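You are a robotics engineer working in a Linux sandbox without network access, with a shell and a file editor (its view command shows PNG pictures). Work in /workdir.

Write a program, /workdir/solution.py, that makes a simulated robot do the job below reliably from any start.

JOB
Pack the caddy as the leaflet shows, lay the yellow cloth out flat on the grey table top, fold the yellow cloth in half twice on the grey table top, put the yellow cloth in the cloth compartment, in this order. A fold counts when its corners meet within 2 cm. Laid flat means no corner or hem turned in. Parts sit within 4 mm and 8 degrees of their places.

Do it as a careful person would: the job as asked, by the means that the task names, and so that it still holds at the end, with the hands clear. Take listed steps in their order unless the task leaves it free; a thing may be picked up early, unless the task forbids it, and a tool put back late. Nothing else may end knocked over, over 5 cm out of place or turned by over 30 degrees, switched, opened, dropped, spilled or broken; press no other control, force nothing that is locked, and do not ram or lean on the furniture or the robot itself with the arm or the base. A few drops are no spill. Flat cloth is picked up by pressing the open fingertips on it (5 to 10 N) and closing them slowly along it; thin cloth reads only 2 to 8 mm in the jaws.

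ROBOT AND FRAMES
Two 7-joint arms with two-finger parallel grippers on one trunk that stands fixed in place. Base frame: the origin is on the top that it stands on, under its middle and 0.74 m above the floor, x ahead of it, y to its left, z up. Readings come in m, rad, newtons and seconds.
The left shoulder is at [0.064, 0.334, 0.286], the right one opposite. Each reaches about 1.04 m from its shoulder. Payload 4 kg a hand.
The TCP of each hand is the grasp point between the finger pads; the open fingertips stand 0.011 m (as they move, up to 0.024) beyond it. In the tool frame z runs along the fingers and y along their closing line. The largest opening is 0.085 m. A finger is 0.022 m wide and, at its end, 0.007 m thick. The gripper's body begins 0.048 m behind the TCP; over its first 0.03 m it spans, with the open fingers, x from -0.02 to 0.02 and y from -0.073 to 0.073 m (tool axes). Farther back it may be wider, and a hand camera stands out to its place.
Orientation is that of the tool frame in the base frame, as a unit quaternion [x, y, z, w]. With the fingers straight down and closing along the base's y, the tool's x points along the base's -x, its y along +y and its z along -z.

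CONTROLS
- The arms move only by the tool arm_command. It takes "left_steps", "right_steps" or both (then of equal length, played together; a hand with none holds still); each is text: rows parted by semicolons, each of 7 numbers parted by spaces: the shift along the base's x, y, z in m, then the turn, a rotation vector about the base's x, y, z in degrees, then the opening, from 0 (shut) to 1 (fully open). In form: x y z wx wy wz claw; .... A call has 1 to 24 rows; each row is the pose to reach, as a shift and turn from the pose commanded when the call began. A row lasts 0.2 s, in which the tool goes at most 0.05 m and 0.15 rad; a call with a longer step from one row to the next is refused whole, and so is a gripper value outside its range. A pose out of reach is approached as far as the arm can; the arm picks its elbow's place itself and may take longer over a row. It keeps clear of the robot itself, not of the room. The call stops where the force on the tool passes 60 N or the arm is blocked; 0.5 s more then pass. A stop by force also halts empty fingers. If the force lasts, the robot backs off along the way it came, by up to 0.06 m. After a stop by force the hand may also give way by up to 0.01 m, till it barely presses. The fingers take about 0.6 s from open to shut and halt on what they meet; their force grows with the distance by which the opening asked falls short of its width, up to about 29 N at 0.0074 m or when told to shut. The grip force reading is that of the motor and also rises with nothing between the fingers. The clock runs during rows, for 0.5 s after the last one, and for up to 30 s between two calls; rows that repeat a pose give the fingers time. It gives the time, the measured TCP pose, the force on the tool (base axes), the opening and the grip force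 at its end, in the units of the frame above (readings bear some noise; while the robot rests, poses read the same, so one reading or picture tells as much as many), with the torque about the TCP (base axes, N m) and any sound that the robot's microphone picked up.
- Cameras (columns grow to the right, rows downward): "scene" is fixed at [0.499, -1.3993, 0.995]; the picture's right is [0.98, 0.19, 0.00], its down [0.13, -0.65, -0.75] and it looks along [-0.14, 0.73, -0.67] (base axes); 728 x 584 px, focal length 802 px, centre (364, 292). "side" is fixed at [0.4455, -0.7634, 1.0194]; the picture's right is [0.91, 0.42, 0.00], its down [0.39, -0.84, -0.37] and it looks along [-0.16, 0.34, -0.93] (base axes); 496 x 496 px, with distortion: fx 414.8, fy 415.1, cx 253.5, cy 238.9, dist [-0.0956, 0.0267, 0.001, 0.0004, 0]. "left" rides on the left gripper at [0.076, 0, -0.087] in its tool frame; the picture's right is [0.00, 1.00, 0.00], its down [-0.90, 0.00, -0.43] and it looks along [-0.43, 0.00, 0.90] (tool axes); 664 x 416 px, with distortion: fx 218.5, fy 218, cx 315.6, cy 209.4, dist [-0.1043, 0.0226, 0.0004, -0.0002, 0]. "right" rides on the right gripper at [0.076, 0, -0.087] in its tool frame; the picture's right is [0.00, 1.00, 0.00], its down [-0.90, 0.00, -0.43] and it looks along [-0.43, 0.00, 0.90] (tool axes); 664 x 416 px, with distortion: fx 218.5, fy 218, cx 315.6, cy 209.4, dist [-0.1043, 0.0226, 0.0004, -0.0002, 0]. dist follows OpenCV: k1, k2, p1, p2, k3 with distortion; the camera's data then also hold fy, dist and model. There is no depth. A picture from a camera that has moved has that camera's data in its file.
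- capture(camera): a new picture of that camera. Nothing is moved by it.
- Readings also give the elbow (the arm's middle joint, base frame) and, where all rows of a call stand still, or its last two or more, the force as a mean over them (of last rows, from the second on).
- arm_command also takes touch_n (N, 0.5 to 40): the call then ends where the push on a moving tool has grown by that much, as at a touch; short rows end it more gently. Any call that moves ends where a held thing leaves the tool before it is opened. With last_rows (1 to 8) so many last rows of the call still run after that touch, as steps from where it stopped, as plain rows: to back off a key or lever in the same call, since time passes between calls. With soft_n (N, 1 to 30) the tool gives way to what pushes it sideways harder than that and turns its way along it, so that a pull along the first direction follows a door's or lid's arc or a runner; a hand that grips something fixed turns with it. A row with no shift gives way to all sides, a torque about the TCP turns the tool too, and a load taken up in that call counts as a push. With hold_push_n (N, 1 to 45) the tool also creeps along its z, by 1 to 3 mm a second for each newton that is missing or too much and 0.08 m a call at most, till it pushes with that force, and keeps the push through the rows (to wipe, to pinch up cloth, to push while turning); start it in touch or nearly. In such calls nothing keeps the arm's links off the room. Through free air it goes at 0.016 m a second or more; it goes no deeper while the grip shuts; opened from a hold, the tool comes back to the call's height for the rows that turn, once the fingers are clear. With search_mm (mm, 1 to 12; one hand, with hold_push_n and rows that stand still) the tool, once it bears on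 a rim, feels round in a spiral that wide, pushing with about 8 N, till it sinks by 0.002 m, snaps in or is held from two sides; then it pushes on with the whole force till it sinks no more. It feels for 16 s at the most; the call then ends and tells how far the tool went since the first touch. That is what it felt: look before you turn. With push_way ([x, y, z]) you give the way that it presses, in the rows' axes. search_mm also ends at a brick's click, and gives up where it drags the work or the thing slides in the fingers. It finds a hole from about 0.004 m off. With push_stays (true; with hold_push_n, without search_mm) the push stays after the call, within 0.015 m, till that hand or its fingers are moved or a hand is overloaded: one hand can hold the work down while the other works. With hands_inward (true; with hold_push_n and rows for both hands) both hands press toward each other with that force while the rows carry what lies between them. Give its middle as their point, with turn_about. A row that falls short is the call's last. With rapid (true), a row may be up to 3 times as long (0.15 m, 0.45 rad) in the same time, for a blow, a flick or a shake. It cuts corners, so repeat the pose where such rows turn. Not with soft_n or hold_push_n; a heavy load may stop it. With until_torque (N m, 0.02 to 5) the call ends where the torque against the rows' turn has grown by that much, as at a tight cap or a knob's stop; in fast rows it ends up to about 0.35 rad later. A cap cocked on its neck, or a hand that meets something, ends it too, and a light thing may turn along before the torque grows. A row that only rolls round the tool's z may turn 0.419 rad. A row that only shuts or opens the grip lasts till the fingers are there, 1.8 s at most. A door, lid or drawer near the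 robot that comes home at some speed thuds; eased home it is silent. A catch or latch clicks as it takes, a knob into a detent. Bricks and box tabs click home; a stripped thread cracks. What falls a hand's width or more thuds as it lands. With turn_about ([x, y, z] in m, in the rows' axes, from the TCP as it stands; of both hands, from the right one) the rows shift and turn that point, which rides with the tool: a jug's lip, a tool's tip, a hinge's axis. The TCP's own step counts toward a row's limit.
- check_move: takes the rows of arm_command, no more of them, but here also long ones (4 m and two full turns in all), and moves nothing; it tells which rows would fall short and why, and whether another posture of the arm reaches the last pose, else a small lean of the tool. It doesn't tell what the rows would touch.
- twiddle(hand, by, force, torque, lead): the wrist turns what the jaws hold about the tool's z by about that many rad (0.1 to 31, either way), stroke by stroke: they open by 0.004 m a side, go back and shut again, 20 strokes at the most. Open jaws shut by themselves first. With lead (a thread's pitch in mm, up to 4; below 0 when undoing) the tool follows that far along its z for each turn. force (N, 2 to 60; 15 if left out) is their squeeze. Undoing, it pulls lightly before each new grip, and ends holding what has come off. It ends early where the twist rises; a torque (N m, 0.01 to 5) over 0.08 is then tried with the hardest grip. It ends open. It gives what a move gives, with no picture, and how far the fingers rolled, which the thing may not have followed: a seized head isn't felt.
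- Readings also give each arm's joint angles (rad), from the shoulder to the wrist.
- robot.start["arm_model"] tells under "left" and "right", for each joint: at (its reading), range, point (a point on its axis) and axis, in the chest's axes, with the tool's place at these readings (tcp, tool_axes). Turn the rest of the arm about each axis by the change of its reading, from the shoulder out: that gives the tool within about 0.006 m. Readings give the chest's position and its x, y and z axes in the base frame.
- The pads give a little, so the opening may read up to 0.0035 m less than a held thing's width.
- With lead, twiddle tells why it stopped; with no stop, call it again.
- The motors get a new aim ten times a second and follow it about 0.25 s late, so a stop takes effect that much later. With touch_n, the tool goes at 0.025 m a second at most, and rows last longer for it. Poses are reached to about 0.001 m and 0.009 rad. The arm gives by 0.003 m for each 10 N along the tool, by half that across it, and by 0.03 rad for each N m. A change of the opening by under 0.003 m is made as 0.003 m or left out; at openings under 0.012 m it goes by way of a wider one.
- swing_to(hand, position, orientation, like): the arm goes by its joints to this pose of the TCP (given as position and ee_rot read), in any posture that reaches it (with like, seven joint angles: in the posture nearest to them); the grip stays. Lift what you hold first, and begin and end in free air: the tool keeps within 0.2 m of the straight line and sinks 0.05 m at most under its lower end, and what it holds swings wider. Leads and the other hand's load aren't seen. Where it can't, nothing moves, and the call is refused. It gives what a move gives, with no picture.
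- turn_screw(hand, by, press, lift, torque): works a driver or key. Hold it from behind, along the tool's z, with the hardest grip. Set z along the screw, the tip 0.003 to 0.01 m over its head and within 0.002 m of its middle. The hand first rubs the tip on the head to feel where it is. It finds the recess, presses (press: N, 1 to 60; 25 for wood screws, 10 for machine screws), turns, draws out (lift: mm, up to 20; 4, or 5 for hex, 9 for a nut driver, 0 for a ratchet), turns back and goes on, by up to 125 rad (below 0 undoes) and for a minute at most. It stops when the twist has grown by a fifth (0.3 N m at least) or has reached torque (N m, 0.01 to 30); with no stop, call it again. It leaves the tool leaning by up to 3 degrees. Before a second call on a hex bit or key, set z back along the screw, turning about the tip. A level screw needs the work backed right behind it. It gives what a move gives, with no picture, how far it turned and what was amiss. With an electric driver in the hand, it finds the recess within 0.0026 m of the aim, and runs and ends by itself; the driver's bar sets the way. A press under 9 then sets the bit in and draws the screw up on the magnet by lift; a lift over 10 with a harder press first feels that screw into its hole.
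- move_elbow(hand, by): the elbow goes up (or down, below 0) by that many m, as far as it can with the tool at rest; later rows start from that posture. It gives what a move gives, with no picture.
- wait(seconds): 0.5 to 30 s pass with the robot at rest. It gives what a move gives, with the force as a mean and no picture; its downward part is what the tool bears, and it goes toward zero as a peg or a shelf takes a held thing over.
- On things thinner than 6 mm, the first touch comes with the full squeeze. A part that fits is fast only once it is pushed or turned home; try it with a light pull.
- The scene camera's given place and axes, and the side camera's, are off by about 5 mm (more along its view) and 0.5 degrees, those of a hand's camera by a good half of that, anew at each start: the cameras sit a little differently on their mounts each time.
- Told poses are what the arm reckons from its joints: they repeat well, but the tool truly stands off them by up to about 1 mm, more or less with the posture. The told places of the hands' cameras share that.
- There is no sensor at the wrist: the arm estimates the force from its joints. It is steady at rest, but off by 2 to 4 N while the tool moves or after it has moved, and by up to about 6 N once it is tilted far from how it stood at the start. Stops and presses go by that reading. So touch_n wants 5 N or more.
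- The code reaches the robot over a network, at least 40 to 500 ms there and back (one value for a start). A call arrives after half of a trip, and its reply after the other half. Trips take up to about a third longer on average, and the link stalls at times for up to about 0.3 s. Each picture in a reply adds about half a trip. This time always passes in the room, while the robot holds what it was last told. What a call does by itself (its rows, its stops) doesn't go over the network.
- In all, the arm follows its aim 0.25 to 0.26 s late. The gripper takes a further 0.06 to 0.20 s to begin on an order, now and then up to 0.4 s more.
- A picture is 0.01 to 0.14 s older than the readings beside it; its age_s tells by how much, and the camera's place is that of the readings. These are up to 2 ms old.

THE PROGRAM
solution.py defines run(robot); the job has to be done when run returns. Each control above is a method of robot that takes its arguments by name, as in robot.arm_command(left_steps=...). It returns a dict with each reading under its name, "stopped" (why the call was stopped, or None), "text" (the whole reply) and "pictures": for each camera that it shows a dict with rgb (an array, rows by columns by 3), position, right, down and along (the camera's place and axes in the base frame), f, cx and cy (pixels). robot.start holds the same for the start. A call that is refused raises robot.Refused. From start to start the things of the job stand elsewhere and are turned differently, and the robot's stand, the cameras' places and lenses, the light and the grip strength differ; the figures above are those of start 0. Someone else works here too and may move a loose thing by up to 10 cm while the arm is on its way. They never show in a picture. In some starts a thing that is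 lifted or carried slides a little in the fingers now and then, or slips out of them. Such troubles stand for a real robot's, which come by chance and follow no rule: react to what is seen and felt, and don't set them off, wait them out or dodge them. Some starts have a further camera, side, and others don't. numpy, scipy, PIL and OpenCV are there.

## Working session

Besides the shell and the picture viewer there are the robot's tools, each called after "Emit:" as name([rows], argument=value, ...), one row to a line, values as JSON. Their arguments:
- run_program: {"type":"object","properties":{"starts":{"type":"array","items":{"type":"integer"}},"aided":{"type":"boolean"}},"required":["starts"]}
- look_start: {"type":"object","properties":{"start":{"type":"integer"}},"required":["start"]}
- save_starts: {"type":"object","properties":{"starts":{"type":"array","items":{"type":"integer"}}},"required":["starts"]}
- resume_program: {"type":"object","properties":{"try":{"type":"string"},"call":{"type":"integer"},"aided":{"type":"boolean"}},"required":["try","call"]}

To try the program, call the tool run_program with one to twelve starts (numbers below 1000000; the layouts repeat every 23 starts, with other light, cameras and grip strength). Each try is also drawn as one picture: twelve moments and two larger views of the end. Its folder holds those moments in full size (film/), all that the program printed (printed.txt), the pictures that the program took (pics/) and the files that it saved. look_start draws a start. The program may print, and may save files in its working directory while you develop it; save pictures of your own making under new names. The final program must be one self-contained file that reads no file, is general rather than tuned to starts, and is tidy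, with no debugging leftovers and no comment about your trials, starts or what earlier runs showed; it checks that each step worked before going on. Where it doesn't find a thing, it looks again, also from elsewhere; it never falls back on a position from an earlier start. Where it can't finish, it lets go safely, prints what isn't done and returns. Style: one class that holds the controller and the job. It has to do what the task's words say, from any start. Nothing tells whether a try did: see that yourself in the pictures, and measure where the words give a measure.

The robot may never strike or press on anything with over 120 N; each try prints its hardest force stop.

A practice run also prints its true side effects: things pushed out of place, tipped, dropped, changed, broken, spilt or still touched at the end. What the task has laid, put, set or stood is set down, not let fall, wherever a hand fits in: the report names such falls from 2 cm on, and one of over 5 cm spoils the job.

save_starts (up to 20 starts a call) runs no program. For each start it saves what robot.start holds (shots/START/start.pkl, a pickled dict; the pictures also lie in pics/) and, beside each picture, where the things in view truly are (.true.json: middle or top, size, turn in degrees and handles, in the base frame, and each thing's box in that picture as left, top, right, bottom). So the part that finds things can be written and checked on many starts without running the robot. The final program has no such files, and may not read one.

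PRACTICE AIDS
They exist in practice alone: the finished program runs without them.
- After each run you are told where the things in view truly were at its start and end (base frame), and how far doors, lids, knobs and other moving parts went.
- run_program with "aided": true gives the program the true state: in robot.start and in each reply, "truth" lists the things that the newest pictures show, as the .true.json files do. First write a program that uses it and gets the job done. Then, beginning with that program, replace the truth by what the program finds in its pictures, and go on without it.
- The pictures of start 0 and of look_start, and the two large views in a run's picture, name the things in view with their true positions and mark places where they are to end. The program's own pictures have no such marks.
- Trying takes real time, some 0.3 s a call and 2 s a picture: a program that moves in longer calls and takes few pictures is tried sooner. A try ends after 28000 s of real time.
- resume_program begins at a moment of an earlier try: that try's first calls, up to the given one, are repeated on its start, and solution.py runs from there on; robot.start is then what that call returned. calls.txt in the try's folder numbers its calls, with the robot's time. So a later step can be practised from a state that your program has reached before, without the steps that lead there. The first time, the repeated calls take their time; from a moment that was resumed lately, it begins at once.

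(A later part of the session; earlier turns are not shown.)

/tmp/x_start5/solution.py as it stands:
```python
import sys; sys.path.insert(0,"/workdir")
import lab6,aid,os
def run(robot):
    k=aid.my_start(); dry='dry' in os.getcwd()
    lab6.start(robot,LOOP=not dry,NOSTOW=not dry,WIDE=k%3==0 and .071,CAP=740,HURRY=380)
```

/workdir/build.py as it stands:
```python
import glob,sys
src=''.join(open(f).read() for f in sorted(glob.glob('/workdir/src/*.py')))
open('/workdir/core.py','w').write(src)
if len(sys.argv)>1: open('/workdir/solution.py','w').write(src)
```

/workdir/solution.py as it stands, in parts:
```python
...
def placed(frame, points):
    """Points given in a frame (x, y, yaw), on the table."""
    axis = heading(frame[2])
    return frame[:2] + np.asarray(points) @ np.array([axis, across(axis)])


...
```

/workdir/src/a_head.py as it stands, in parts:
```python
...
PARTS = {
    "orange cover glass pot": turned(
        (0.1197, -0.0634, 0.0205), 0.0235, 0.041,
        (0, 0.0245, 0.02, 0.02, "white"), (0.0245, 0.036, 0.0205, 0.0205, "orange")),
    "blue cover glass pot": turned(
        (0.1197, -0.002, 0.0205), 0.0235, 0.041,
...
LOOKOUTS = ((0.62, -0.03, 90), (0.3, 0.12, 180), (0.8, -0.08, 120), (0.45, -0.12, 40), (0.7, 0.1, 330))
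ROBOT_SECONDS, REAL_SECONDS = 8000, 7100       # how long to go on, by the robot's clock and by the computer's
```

Emit:
run_program(starts=[110,111,112,113,114,115,116,117,118,119,120,121])

```text
start 110: the program ran to its end; ended at 1296 s after 553 calls; force stops 0; side effects: none; picture: runs/085_start110/film.png
truly, at the start (base frame, m): optics caddy middle [0.475, -0.41, 0.014], turned -45.0 degrees; air blower middle [0.241, -0.459, 0.049], turned 56.0 degrees; lens cleaner bottle middle [0.324, -0.511, 0.044], turned -21.0 degrees; swab tube middle [0.64, -0.636, 0.04], turned 81.0 degrees; lens brush middle [0.479, -0.721, 0.037], turned 159.0 degrees; magnifying loupe middle [0.313, -0.595, 0.022], turned -94.0 degrees; blue cover glass pot middle [0.413, -0.57, 0.018], turned 85.0 degrees; orange cover glass pot middle [0.544, -0.747, 0.018], turned 138.0 degrees; yellow cloth middle [0.185, -0.227, 0.017], its own corners [[0.1, -0.208, 0.001], [0.162, -0.25, 0.001], [0.322, -0.246, 0.001], [0.185, -0.284, 0.001]], 21% lying open; grey table top top [0.354, -0.212, 0.0], turned -45.0 degrees; cloth compartment top [0.431, -0.366, 0.006], turned -45.0 degrees; leaflet middle [0.593, -0.142, 0.133], turned -49.0 degrees
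truly, at the end (base frame, m): optics caddy middle [0.475, -0.41, 0.014], turned -45.0 degrees; air blower middle [0.601, -0.451, 0.055], turned 115.0 degrees; lens cleaner bottle middle [0.564, -0.406, 0.05], turned 19.0 degrees; swab tube middle [0.529, -0.441, 0.046], turned 82.0 degrees; lens brush middle [0.495, -0.474, 0.043], turned 69.0 degrees; magnifying loupe middle [0.466, -0.505, 0.028], turned 168.0 degrees; blue cover glass pot middle [0.557, -0.497, 0.024], turned 85.0 degrees; orange cover glass pot middle [0.513, -0.541, 0.024], turned 137.0 degrees; yellow cloth middle [0.434, -0.362, 0.009], its own corners [[0.432, -0.268, 0.013], [0.447, -0.276, 0.007], [0.431, -0.263, 0.017], [0.43, -0.265, 0.015]], 27% lying open; grey table top top [0.354, -0.212, 0.0], turned -45.0 degrees; cloth compartment top [0.431, -0.366, 0.006], turned -45.0 degrees; leaflet middle [0.593, -0.142, 0.133], turned -49.0 degrees

start 111: the program ran to its end; ended at 901 s after 386 calls; force stops 0; side effects: none; picture: runs/085_start111/film.png
truly, at the start (base frame, m): optics caddy middle [0.508, -0.435, 0.014], turned 135.0 degrees; air blower middle [0.619, -0.712, 0.049], turned -50.0 degrees; lens cleaner bottle middle [0.326, -0.475, 0.044], turned 166.0 degrees; swab tube middle [0.395, -0.641, 0.04], turned -159.0 degrees; lens brush middle [0.51, -0.76, 0.037], turned -161.0 degrees; magnifying loupe middle [0.241, -0.362, 0.022], turned -89.0 degrees; blue cover glass pot middle [0.358, -0.543, 0.018], turned 175.0 degrees; orange cover glass pot middle [0.224, -0.466, 0.018], turned 56.0 degrees; yellow cloth middle [0.108, -0.178, 0.018], its own corners [[0.027, -0.143, 0.001], [0.1, -0.183, 0.001], [0.237, -0.195, 0.001],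 [0.096, -0.242, 0.001]], 22% lying open; grey table top top [0.354, -0.212, 0.0], turned -45.0 degrees; cloth compartment top [0.552, -0.478, 0.006], turned 135.0 degrees; leaflet middle [0.623, -0.173, 0.133], turned -40.0 degrees
truly, at the end (base frame, m): optics caddy middle [0.507, -0.436, 0.014], turned 135.0 degrees; air blower middle [0.38, -0.397, 0.055], turned -111.0 degrees; lens cleaner bottle middle [0.418, -0.442, 0.05], turned 166.0 degrees; swab tube middle [0.452, -0.406, 0.046], turned -159.0 degrees; lens brush middle [0.487, -0.372, 0.043], turned -76.0 degrees; magnifying loupe middle [0.514, -0.342, 0.028], turned -123.0 degrees; blue cover glass pot middle [0.424, -0.35, 0.024], turned 95.0 degrees; orange cover glass pot middle [0.467, -0.307, 0.024], turned 56.0 degrees; yellow cloth middle [0.55, -0.483, 0.011], its own corners [[0.559, -0.577, 0.02], [0.568, -0.579, 0.007], [0.537, -0.563, 0.018], [0.562, -0.573, 0.015]], 26% lying open; grey table top top [0.354, -0.212, 0.0], turned -45.0 degrees; cloth compartment top [0.551, -0.48, 0.006], turned 135.0 degrees; leaflet middle [0.623, -0.173, 0.133], turned -40.0 degrees

start 112: the program ran to its end; ended at 883 s after 446 calls; force stops 0; side effects: none; picture: runs/085_start112/film.png
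truly, at the start (base frame, m): optics caddy middle [0.524, -0.461, 0.014], turned -42.0 degrees; air blower middle [0.427, -0.61, 0.049], turned -36.0 degrees; lens cleaner bottle middle [0.203, -0.363, 0.044], turned 55.0 degrees; swab tube middle [0.489, -0.645, 0.04], turned -47.0 degrees; lens brush middle [0.382, -0.686, 0.037], turned -134.0 degrees; magnifying loupe middle [0.275, -0.532, 0.022], turned -59.0 degrees; blue cover glass pot middle [0.342, -0.326, 0.018], turned -162.0 degrees; orange cover glass pot middle [0.517, -0.712, 0.018], turned -148.0 degrees; yellow cloth middle [0.136, -0.133, 0.015], its own corners [[0.052, -0.116, 0.001], [0.128, -0.157, 0.001], [0.271, -0.132, 0.001], [0.133, -0.204, 0.001]], 24% lying open; grey table top top [0.354, -0.212, 0.0], turned -45.0 degrees; cloth compartment top [0.478, -0.419, 0.006], turned -42.0 degrees; leaflet middle [0.659, -0.206, 0.133], turned -45.0 degrees
truly, at the end (base frame, m): optics caddy middle [0.523, -0.46, 0.014], turned -43.0 degrees; air blower middle [0.651, -0.496, 0.055], turned -75.0 degrees; lens cleaner bottle middle [0.613, -0.453, 0.05], turned 105.0 degrees; swab tube middle [0.579, -0.489, 0.046], turned -136.0 degrees; lens brush middle [0.546, -0.524, 0.043], turned -176.0 degrees; magnifying loupe middle [0.519, -0.555, 0.028], turned -140.0 degrees; blue cover glass pot middle [0.608, -0.545, 0.024], turned -103.0 degrees; orange cover glass pot middle [0.567, -0.589, 0.024], turned -109.0 degrees; yellow cloth middle [0.481, -0.413, 0.012], its own corners [[0.46, -0.32, 0.009], [0.474, -0.331, 0.007], [0.466, -0.321, 0.007], [0.464, -0.32, 0.01]], 25% lying open; grey table top top [0.354, -0.212, 0.0], turned -45.0 degrees; cloth compartment top [0.478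, -0.418, 0.006], turned -43.0 degrees; leaflet middle [0.659, -0.206, 0.133], turned -45.0 degrees

start 113: the program ran to its end; ended at 2915 s after 1312 calls; force stops 0; side effects: none; picture: runs/085_start113/film.png
truly, at the start (base frame, m): optics caddy middle [0.461, -0.388, 0.014], turned -41.0 degrees; air blower middle [0.326, -0.512, 0.049], turned 56.0 degrees; lens cleaner bottle middle [0.365, -0.588, 0.044], turned -81.0 degrees; swab tube middle [0.429, -0.685, 0.04], turned -166.0 degrees; lens brush middle [0.544, -0.581, 0.037], turned 54.0 degrees; magnifying loupe middle [0.123, -0.389, 0.022], turned -26.0 degrees; blue cover glass pot middle [0.262, -0.472, 0.018], turned -24.0 degrees; orange cover glass pot middle [0.208, -0.372, 0.018], turned -21.0 degrees; yellow cloth middle [0.12, -0.198, 0.017], its own corners [[0.031, -0.179, 0.001], [0.105, -0.221, 0.001], [0.258, -0.199, 0.001], [0.097, -0.261, 0.003]], 22% lying open; grey table top top [0.354, -0.212, 0.0], turned -45.0 degrees; cloth compartment top [0.414, -0.348, 0.006], turned -41.0 degrees; leaflet middle [0.667, -0.247, 0.133], turned -43.0 degrees
truly, at the end (base frame, m): optics caddy middle [0.461, -0.403, 0.014], turned -39.0 degrees; air blower middle [0.592, -0.427, 0.055], turned -1.0 degrees; lens cleaner bottle middle [0.551, -0.386, 0.05], turned 21.0 degrees; swab tube middle [0.519, -0.428, 0.046], turned -153.0 degrees; lens brush middle [0.49, -0.464, 0.043], turned -28.0 degrees; magnifying loupe middle [0.465, -0.497, 0.028], turned 49.0 degrees; blue cover glass pot middle [0.553, -0.478, 0.024], turned 40.0 degrees; orange cover glass pot middle [0.516, -0.527, 0.024], turned -19.0 degrees; yellow cloth middle [0.414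, -0.344, 0.013], its own corners [[0.416, -0.262, 0.019], [0.414, -0.273, 0.014], [0.376, -0.264, 0.007], [0.391, -0.26, 0.007]], 24% lying open; grey table top top [0.354, -0.212, 0.0], turned -45.0 degrees; cloth compartment top [0.413, -0.364, 0.006], turned -39.0 degrees; leaflet middle [0.667, -0.247, 0.133], turned -43.0 degrees

start 114: the program ran to its end; ended at 1626 s after 731 calls; force stops 0; side effects: none; picture: runs/085_start114/film.png
truly, at the start (base frame, m): optics caddy middle [0.485, -0.423, 0.014], turned -50.0 degrees; air blower middle [0.462, -0.747, 0.049], turned -54.0 degrees; lens cleaner bottle middle [0.213, -0.484, 0.044], turned -137.0 degrees; swab tube middle [0.421, -0.59, 0.04], turned 118.0 degrees; lens brush middle [0.419, -0.663, 0.037], turned 25.0 degrees; magnifying loupe middle [0.377, -0.549, 0.022], turned 76.0 degrees; blue cover glass pot middle [0.279, -0.55, 0.018], turned 154.0 degrees; orange cover glass pot middle [0.588, -0.658, 0.018], turned 29.0 degrees; yellow cloth middle [0.165, -0.224, 0.019], its own corners [[0.093, -0.184, 0.001], [0.147, -0.245, 0.001], [0.288, -0.268, 0.001], [0.171, -0.265, 0.01]], 19% lying open; grey table top top [0.354, -0.212, 0.0], turned -45.0 degrees; cloth compartment top [0.445, -0.375, 0.006], turned -50.0 degrees; leaflet middle [0.565, -0.102, 0.133], turned -45.0 degrees
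truly, at the end (base frame, m): optics caddy middle [0.489, -0.424, 0.014], turned -51.0 degrees; air blower middle [0.611, -0.478, 0.055], turned -115.0 degrees; lens cleaner bottle middle [0.58, -0.429, 0.05], turned -57.0 degrees; swab tube middle [0.54, -0.461, 0.046], turned 128.0 degrees; lens brush middle [0.504, -0.49, 0.043], turned -15.0 degrees; magnifying loupe middle [0.471, -0.518, 0.028], turned 48.0 degrees; blue cover glass pot middle [0.562, -0.52, 0.024], turned -156.0 degrees; orange cover glass pot middle [0.515, -0.557, 0.024], turned 28.0 degrees; yellow cloth middle [0.457, -0.374, 0.014], its own corners [[0.463, -0.283, 0.007], [0.477, -0.291, 0.007], [0.464, -0.276, 0.007], [0.466, -0.275, 0.007]], 21% lying open; grey table top top [0.354, -0.212, 0.0], turned -45.0 degrees; cloth compartment top [0.45, -0.376, 0.006], turned -51.0 degrees; leaflet middle [0.565, -0.102, 0.133], turned -45.0 degrees

start 115: the program ran to its end; ended at 2634 s after 1124 calls; force stops 1, the hardest at 60 N; side effects: none; picture: runs/085_start115/film.png
truly, at the start (base frame, m): optics caddy middle [0.496, -0.417, 0.014], turned -46.0 degrees; air blower middle [0.439, -0.588, 0.049], turned -85.0 degrees; lens cleaner bottle middle [0.28, -0.409, 0.044], turned 97.0 degrees; swab tube middle [0.488, -0.771, 0.04], turned 165.0 degrees; lens brush middle [0.209, -0.511, 0.037], turned -151.0 degrees; magnifying loupe middle [0.202, -0.382, 0.022], turned -99.0 degrees; blue cover glass pot middle [0.564, -0.718, 0.018], turned -150.0 degrees; orange cover glass pot middle [0.505, -0.662, 0.018], turned 15.0 degrees; yellow cloth middle [0.158, -0.142, 0.018], its own corners [[0.085, -0.124, 0.001], [0.147, -0.155, 0.001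], [0.286, -0.155, 0.001], [0.166, -0.186, 0.015]], 20% lying open; grey table top top [0.354, -0.212, 0.0], turned -45.0 degrees; cloth compartment top [0.453, -0.373, 0.006], turned -46.0 degrees; leaflet middle [0.647, -0.229, 0.133], turned -47.0 degrees
truly, at the end (base frame, m): optics caddy middle [0.501, -0.413, 0.014], turned -46.0 degrees; air blower middle [0.627, -0.456, 0.055], turned -45.0 degrees; lens cleaner bottle middle [0.592, -0.408, 0.05], turned 148.0 degrees; swab tube middle [0.554, -0.445, 0.046], turned 165.0 degrees; lens brush middle [0.521, -0.478, 0.043], turned -41.0 degrees; magnifying loupe middle [0.492, -0.508, 0.028], turned 93.0 degrees; blue cover glass pot middle [0.582, -0.502, 0.024], turned -171.0 degrees; orange cover glass pot middle [0.538, -0.545, 0.024], turned -16.0 degrees; yellow cloth middle [0.465, -0.356, 0.013], its own corners [[0.466, -0.256, 0.011], [0.483, -0.266, 0.01], [0.463, -0.265, 0.007], [0.457, -0.261, 0.023]], 25% lying open; grey table top top [0.354, -0.212, 0.0], turned -45.0 degrees; cloth compartment top [0.458, -0.369, 0.006], turned -46.0 degrees; leaflet middle [0.654, -0.23, 0.133], turned -48.0 degrees

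start 116: the program ran to its end; ended at 2060 s after 772 calls; force stops 0; side effects: none; picture: runs/085_start116/film.png
truly, at the start (base frame, m): optics caddy middle [0.478, -0.413, 0.014], turned -44.0 degrees; air blower middle [0.458, -0.642, 0.049], turned -95.0 degrees; lens cleaner bottle middle [0.391, -0.681, 0.044], turned -72.0 degrees; swab tube middle [0.394, -0.546, 0.04], turned 126.0 degrees; lens brush middle [0.202, -0.426, 0.037], turned -111.0 degrees; magnifying loupe middle [0.222, -0.365, 0.022], turned 23.0 degrees; blue cover glass pot middle [0.315, -0.522, 0.018], turned 127.0 degrees; orange cover glass pot middle [0.558, -0.744, 0.018], turned -14.0 degrees; yellow cloth middle [0.204, -0.168, 0.019], its own corners [[0.109, -0.147, 0.001], [0.204, -0.171, 0.001], [0.333, -0.166, 0.001], [0.2, -0.229, 0.001]], 21% lying open; grey table top top [0.354, -0.212, 0.0], turned -45.0 degrees; cloth compartment top [0.433, -0.37, 0.006], turned -44.0 degrees; leaflet middle [0.634, -0.201, 0.133], turned -47.0 degrees
truly, at the end (base frame, m): optics caddy middle [0.469, -0.415, 0.014], turned -50.0 degrees; air blower middle [0.592, -0.466, 0.055], turned 19.0 degrees; lens cleaner bottle middle [0.559, -0.418, 0.05], turned -65.0 degrees; swab tube middle [0.52, -0.45, 0.046], turned 120.0 degrees; lens brush middle [0.484, -0.481, 0.043], turned -48.0 degrees; magnifying loupe middle [0.453, -0.509, 0.028], turned -18.0 degrees; blue cover glass pot middle [0.544, -0.509, 0.024], turned 28.0 degrees; orange cover glass pot middle [0.496, -0.548, 0.024], turned -39.0 degrees; yellow cloth middle [0.431, -0.373, 0.013], its own corners [[0.414, -0.278, 0.01], [0.4, -0.295, 0.007], [0.412, -0.276, 0.018],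 [0.423, -0.279, 0.008]], 24% lying open; grey table top top [0.354, -0.212, 0.0], turned -45.0 degrees; cloth compartment top [0.429, -0.368, 0.006], turned -50.0 degrees; leaflet middle [0.634, -0.201, 0.133], turned -47.0 degrees

start 117: the program ran to its end; ended at 1416 s after 668 calls; force stops 0; side effects: none; picture: runs/085_start117/film.png
truly, at the start (base frame, m): optics caddy middle [0.52, -0.48, 0.014], turned -46.0 degrees; air blower middle [0.425, -0.676, 0.049], turned 179.0 degrees; lens cleaner bottle middle [0.289, -0.316, 0.044], turned 128.0 degrees; swab tube middle [0.555, -0.712, 0.04], turned -31.0 degrees; lens brush middle [0.444, -0.753, 0.037], turned -32.0 degrees; magnifying loupe middle [0.169, -0.417, 0.022], turned -127.0 degrees; blue cover glass pot middle [0.262, -0.418, 0.018], turned -128.0 degrees; orange cover glass pot middle [0.317, -0.618, 0.018], turned 142.0 degrees; yellow cloth middle [0.078, -0.177, 0.015], its own corners [[0.008, -0.116, 0.001], [0.103, -0.154, 0.011], [0.208, -0.211, 0.001], [0.091, -0.271, 0.001]], 23% lying open; grey table top top [0.354, -0.212, 0.0], turned -45.0 degrees; cloth compartment top [0.477, -0.435, 0.006], turned -46.0 degrees; leaflet middle [0.598, -0.152, 0.133], turned -47.0 degrees
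truly, at the end (base frame, m): optics caddy middle [0.52, -0.479, 0.014], turned -46.0 degrees; air blower middle [0.647, -0.522, 0.055], turned 70.0 degrees; lens cleaner bottle middle [0.611, -0.475, 0.05], turned -162.0 degrees; swab tube middle [0.573, -0.511, 0.046], turned -42.0 degrees; lens brush middle [0.54, -0.544, 0.043], turned -111.0 degrees; magnifying loupe middle [0.511, -0.574, 0.028], turned -158.0 degrees; blue cover glass pot middle [0.601, -0.569, 0.024], turned -38.0 degrees; orange cover glass pot middle [0.556, -0.611, 0.024], turned 162.0 degrees; yellow cloth middle [0.479, -0.431, 0.012], its own corners [[0.472, -0.366, 0.011], [0.467, -0.333, 0.007], [0.472, -0.335, 0.007], [0.487, -0.345, 0.007]], 26% lying open; grey table top top [0.354, -0.212, 0.0], turned -45.0 degrees; cloth compartment top [0.477, -0.435, 0.006], turned -46.0 degrees; leaflet middle [0.601, -0.157, 0.133], turned -47.0 degrees

start 118: the program ran to its end; ended at 2806 s after 1239 calls; force stops 0; side effects: none; picture: runs/085_start118/film.png
truly, at the start (base frame, m): optics caddy middle [0.528, -0.461, 0.014], turned -39.0 degrees; air blower middle [0.582, -0.714, 0.049], turned -143.0 degrees; lens cleaner bottle middle [0.425, -0.621, 0.044], turned 12.0 degrees; swab tube middle [0.269, -0.511, 0.04], turned 87.0 degrees; lens brush middle [0.515, -0.684, 0.037], turned 127.0 degrees; magnifying loupe middle [0.445, -0.691, 0.022], turned 52.0 degrees; blue cover glass pot middle [0.202, -0.368, 0.018], turned 156.0 degrees; orange cover glass pot middle [0.312, -0.554, 0.018], turned 126.0 degrees; yellow cloth middle [0.17, -0.186, 0.019], its own corners [[0.081, -0.141, 0.001], [0.176, -0.189, 0.001], [0.301, -0.207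, 0.001], [0.15, -0.268, 0.001]], 23% lying open; grey table top top [0.354, -0.212, 0.0], turned -45.0 degrees; cloth compartment top [0.48, -0.422, 0.006], turned -39.0 degrees; leaflet middle [0.624, -0.158, 0.133], turned -44.0 degrees
truly, at the end (base frame, m): optics caddy middle [0.521, -0.467, 0.014], turned -40.0 degrees; air blower middle [0.651, -0.494, 0.055], turned 157.0 degrees; lens cleaner bottle middle [0.611, -0.452, 0.05], turned 1.0 degrees; swab tube middle [0.577, -0.492, 0.046], turned 97.0 degrees; lens brush middle [0.547, -0.528, 0.043], turned -7.0 degrees; magnifying loupe middle [0.523, -0.562, 0.028], turned 62.0 degrees; blue cover glass pot middle [0.613, -0.546, 0.024], turned -135.0 degrees; orange cover glass pot middle [0.573, -0.593, 0.024], turned 125.0 degrees; yellow cloth middle [0.229, -0.01, 0.002], its own corners [[0.32, -0.18, 0.001], [0.068, -0.095, 0.004], [0.133, 0.16, 0.002], [0.404, 0.085, 0.004]], 95% lying open; grey table top top [0.354, -0.212, 0.0], turned -45.0 degrees; cloth compartment top [0.473, -0.427, 0.006], turned -40.0 degrees; leaflet middle [0.624, -0.158, 0.133], turned -44.0 degrees
Not done: lay out, fold and stow the cloth (the time for it ran out).

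start 119: the program ran to its end; ended at 2444 s after 1099 calls; force stops 0; side effects: none; picture: runs/085_start119/film.png
truly, at the start (base frame, m): optics caddy middle [0.51, -0.428, 0.014], turned -43.0 degrees; air blower middle [0.586, -0.728, 0.049], turned 102.0 degrees; lens cleaner bottle middle [0.38, -0.513, 0.044], turned 51.0 degrees; swab tube middle [0.49, -0.661, 0.04], turned 163.0 degrees; lens brush middle [0.348, -0.3, 0.037], turned -99.0 degrees; magnifying loupe middle [0.302, -0.489, 0.022], turned -118.0 degrees; blue cover glass pot middle [0.194, -0.457, 0.018], turned -148.0 degrees; orange cover glass pot middle [0.408, -0.575, 0.018], turned -14.0 degrees; yellow cloth middle [0.179, -0.233, 0.017], its own corners [[0.105, -0.177, 0.001], [0.201, -0.192, 0.015], [0.313, -0.252, 0.001], [0.159, -0.301, 0.001]], 24% lying open; grey table top top [0.354, -0.212, 0.0], turned -45.0 degrees; cloth compartment top [0.465, -0.386, 0.006], turned -43.0 degrees; leaflet middle [0.59, -0.125, 0.133], turned -45.0 degrees
truly, at the end (base frame, m): optics caddy middle [0.51, -0.428, 0.014], turned -43.0 degrees; air blower middle [0.638, -0.463, 0.055], turned 42.0 degrees; lens cleaner bottle middle [0.6, -0.419, 0.05], turned 55.0 degrees; swab tube middle [0.565, -0.457, 0.046], turned -177.0 degrees; lens brush middle [0.532, -0.491, 0.043], turned -7.0 degrees; magnifying loupe middle [0.504, -0.523, 0.028], turned -150.0 degrees; blue cover glass pot middle [0.596, -0.511, 0.024], turned -57.0 degrees; orange cover glass pot middle [0.553, -0.556, 0.024], turned -14.0 degrees; yellow cloth middle [0.222, -0.011, 0.011], its own corners [[0.219, -0.217, 0.007], [0.205, 0.011, 0.007], [0.155, 0.163, 0.011],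 [0.243, 0.006, 0.011]], 33% lying open; grey table top top [0.354, -0.212, 0.0], turned -45.0 degrees; cloth compartment top [0.465, -0.385, 0.006], turned -43.0 degrees; leaflet middle [0.59, -0.125, 0.133], turned -45.0 degrees
Not done: lay out, fold and stow the cloth (the time for it ran out).

start 120: the program ran to its end; ended at 2027 s after 909 calls; force stops 0; side effects: none; picture: runs/085_start120/film.png
truly, at the start (base frame, m): optics caddy middle [0.548, -0.486, 0.014], turned 133.0 degrees; air blower middle [0.5, -0.669, 0.049], turned -67.0 degrees; lens cleaner bottle middle [0.324, -0.576, 0.044], turned -158.0 degrees; swab tube middle [0.438, -0.599, 0.04], turned 111.0 degrees; lens brush middle [0.275, -0.471, 0.037], turned -96.0 degrees; magnifying loupe middle [0.241, -0.37, 0.022], turned 165.0 degrees; blue cover glass pot middle [0.39, -0.674, 0.018], turned 20.0 degrees; orange cover glass pot middle [0.639, -0.719, 0.018], turned -130.0 degrees; yellow cloth middle [0.17, -0.23, 0.016], its own corners [[0.115, -0.227, 0.001], [0.176, -0.221, 0.001], [0.299, -0.22, 0.001], [0.159, -0.3, 0.001]], 23% lying open; grey table top top [0.354, -0.212, 0.0], turned -45.0 degrees; cloth compartment top [0.59, -0.532, 0.006], turned 133.0 degrees; leaflet middle [0.619, -0.211, 0.133], turned -41.0 degrees
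truly, at the end (base frame, m): optics caddy middle [0.548, -0.487, 0.014], turned 133.0 degrees; air blower middle [0.421, -0.443, 0.055], turned 57.0 degrees; lens cleaner bottle middle [0.457, -0.49, 0.05], turned -168.0 degrees; swab tube middle [0.495, -0.454, 0.046], turned 60.0 degrees; lens brush middle [0.528, -0.423, 0.043], turned 178.0 degrees; magnifying loupe middle [0.559, -0.393, 0.028], turned 155.0 degrees; blue cover glass pot middle [0.467, -0.398, 0.024], turned 10.0 degrees; orange cover glass pot middle [0.513, -0.354, 0.024], turned -129.0 degrees; yellow cloth middle [0.588, -0.548, 0.011], its own corners [[0.581, -0.649, 0.007], [0.573, -0.636, 0.007], [0.58, -0.637, 0.008], [0.585, -0.651, 0.017]], 27% lying open; grey table top top [0.354, -0.212, 0.0], turned -45.0 degrees; cloth compartment top [0.59, -0.532, 0.006], turned 133.0 degrees; leaflet middle [0.622, -0.211, 0.133], turned -42.0 degrees

start 121: the program ran to its end; ended at 1258 s after 614 calls; force stops 0; side effects: none; picture: runs/085_start121/film.png
truly, at the start (base frame, m): optics caddy middle [0.532, -0.46, 0.014], turned -45.0 degrees; air blower middle [0.535, -0.745, 0.049], turned -173.0 degrees; lens cleaner bottle middle [0.463, -0.64, 0.044], turned 133.0 degrees; swab tube middle [0.384, -0.512, 0.04], turned -163.0 degrees; lens brush middle [0.236, -0.466, 0.037], turned -119.0 degrees; magnifying loupe middle [0.131, -0.394, 0.022], turned 152.0 degrees; blue cover glass pot middle [0.305, -0.569, 0.018], turned 68.0 degrees; orange cover glass pot middle [0.295, -0.34, 0.018], turned -112.0 degrees; yellow cloth middle [0.118, -0.204, 0.017], its own corners [[0.025, -0.216, 0.001], [0.093, -0.181, 0.001], [0.237, -0.16, 0.001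], [0.152, -0.244, 0.001]], 21% lying open; grey table top top [0.354, -0.212, 0.0], turned -45.0 degrees; cloth compartment top [0.489, -0.416, 0.006], turned -45.0 degrees; leaflet middle [0.6, -0.172, 0.133], turned -47.0 degrees
truly, at the end (base frame, m): optics caddy middle [0.529, -0.462, 0.014], turned -46.0 degrees; air blower middle [0.655, -0.503, 0.055], turned -114.0 degrees; lens cleaner bottle middle [0.618, -0.458, 0.05], turned 123.0 degrees; swab tube middle [0.582, -0.492, 0.046], turned -164.0 degrees; lens brush middle [0.549, -0.526, 0.043], turned -74.0 degrees; magnifying loupe middle [0.52, -0.556, 0.028], turned -77.0 degrees; blue cover glass pot middle [0.611, -0.548, 0.024], turned 107.0 degrees; orange cover glass pot middle [0.567, -0.593, 0.024], turned -112.0 degrees; yellow cloth middle [0.484, -0.406, 0.011], its own corners [[0.486, -0.309, 0.007], [0.488, -0.334, 0.007], [0.496, -0.312, 0.007], [0.498, -0.313, 0.008]], 26% lying open; grey table top top [0.354, -0.212, 0.0], turned -45.0 degrees; cloth compartment top [0.486, -0.417, 0.006], turned -46.0 degrees; leaflet middle [0.6, -0.172, 0.133], turned -47.0 degrees
```

```bash
cd /workdir; sed -i 's/^ROBOT_SECONDS, REAL_SECONDS = 8000, 7100 /ROBOT_SECONDS, REAL_SECONDS = 8000, 24000 /' src/a_head.py; python3 build.py x; diff solution.py runs/085_start110/solution.py; timeout 20 python3 - <<'E'
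import numpy as np, solution as S
D={110:((475,-410,-45),[(513,-541),(557,-497),(466,-505),(495,-474),(529,-441),(564,-406),(601,-451)],[(432,-268,13),(447,-276,7),(431,-263,17),(430,-265,15)]),
111:((507,-436,135),[(467,-307),(424,-350),(514,-342),(487,-372),(452,-406),(418,-442),(380,-397)],[(559,-577,20),(568,-579,7),(537,-563,18),(562,-573,15)]),
112:((523,-460,-43),[(567,-589),(608,-545),(519,-555),(546,-524),(579,-489),(613,-453),(651,-496)],[(460,-320,9),(474,-331,7),(466,-321,7),(464,-320,10)]),
113:((461,-403,-39),[(516,-527),(553,-478),(465,-497),(490,-464),(519,-428),(551,-386),(592,-427)],[(416,-262,19),(414,-273,14),(376,-264,7),(391,-260,7)]),
114:((489,-424,-51),[(515,-557),(562,-520),(471,-518),(504,-490),(540,-461),(580,-429),(611,-478)],[(463,-283,7),(477,-291,7),(464,-276,7),(466,-275,7)]),
115:((501,-413,-46),[(538,-545),(582,-502),(492,-508),(521,-478),(554,-445),(592,-408),(627,-456)],[(466,-256,11),(483,-266,10),(463,-265,7),(457,-261,23)]),
116:((469,-415,-50),[(496,-548),(544,-509),(453,-509),(484,-481),(520,-450),(559,-418),(592,-466)],[(414,-278,10),(400,-295,7),(412,-276,18),(423,-279,8)]),
117:((520,-479,-46),[(556,-611),(601,-569),(511,-574),(540,-544),(573,-511),(611,-475),(647,-522)],[(472,-366,11),(467,-333,7),(472,-335,7),(487,-345,7)]),
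118:((521,-467,-40),[(573,-593),(613,-546),(523,-562),(547,-528),(577,-492),(611,-452),(651,-494)],None),
119:((510,-428,-43),[(553,-556),(596,-511),(504,-523),(532,-491),(565,-457),(600,-419),(638,-463)],None),
120:((548,-487,133),[(513,-354),(467,-398),(559,-393),(528,-423),(495,-454),(457,-490),(421,-443)],[(581,-649,7),(573,-636,7),(580,-637,8),(585,-651,17)]),
121:((529,-462,-46),[(567,-593),(611,-548),(520,-556),(549,-526),(582,-492),(618,-458),(655,-503)],[(486,-309,7),(488,-334,7),(496,-312,7),(498,-313,8)])}
H=np.array([p.hole[:2] for p in S.PARTS.values()])*1000
for k,(c,P,C) in D.items():
    e=np.linalg.norm(S.placed(np.r_[c[:2],np.radians(c[2])],H)-P,axis=1).max()
    C=C and np.array(C,float); print(k,'parts',round(e,1),'' if C is None else [round(np.linalg.norm(C[:,None,:n]-C[:,:n],axis=2).max(),1) for n in(2,3)])
E
grep -n "stop" runs/085_start115/calls.txt | head -5
```

```text
116c116
< ROBOT_SECONDS, REAL_SECONDS = 8000, 24000       # how long to go on, by the robot's clock and by the computer's
---
> ROBOT_SECONDS, REAL_SECONDS = 8000, 7100       # how long to go on, by the robot's clock and by the computer's
110 parts 2.6 [np.float64(20.6), np.float64(22.9)]
111 parts 1.5 [np.float64(34.9), np.float64(36.6)]
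112 parts 2.2 [np.float64(17.8), np.float64(17.9)]
113 parts 2.7 [np.float64(40.0), np.float64(41.8)]
114 parts 1.9 [np.float64(19.8), np.float64(19.8)]
115 parts 1.9 [np.float64(26.5), np.float64(29.5)]
116 parts 1.5 [np.float64(28.0), np.float64(28.0)]
117 parts 2.6 [np.float64(33.4), np.float64(33.6)]
118 parts 2.2 
119 parts 2.8 
120 parts 2.2 [np.float64(19.2), np.float64(21.7)]
121 parts 1.9 [np.float64(25.1), np.float64(25.1)]
```

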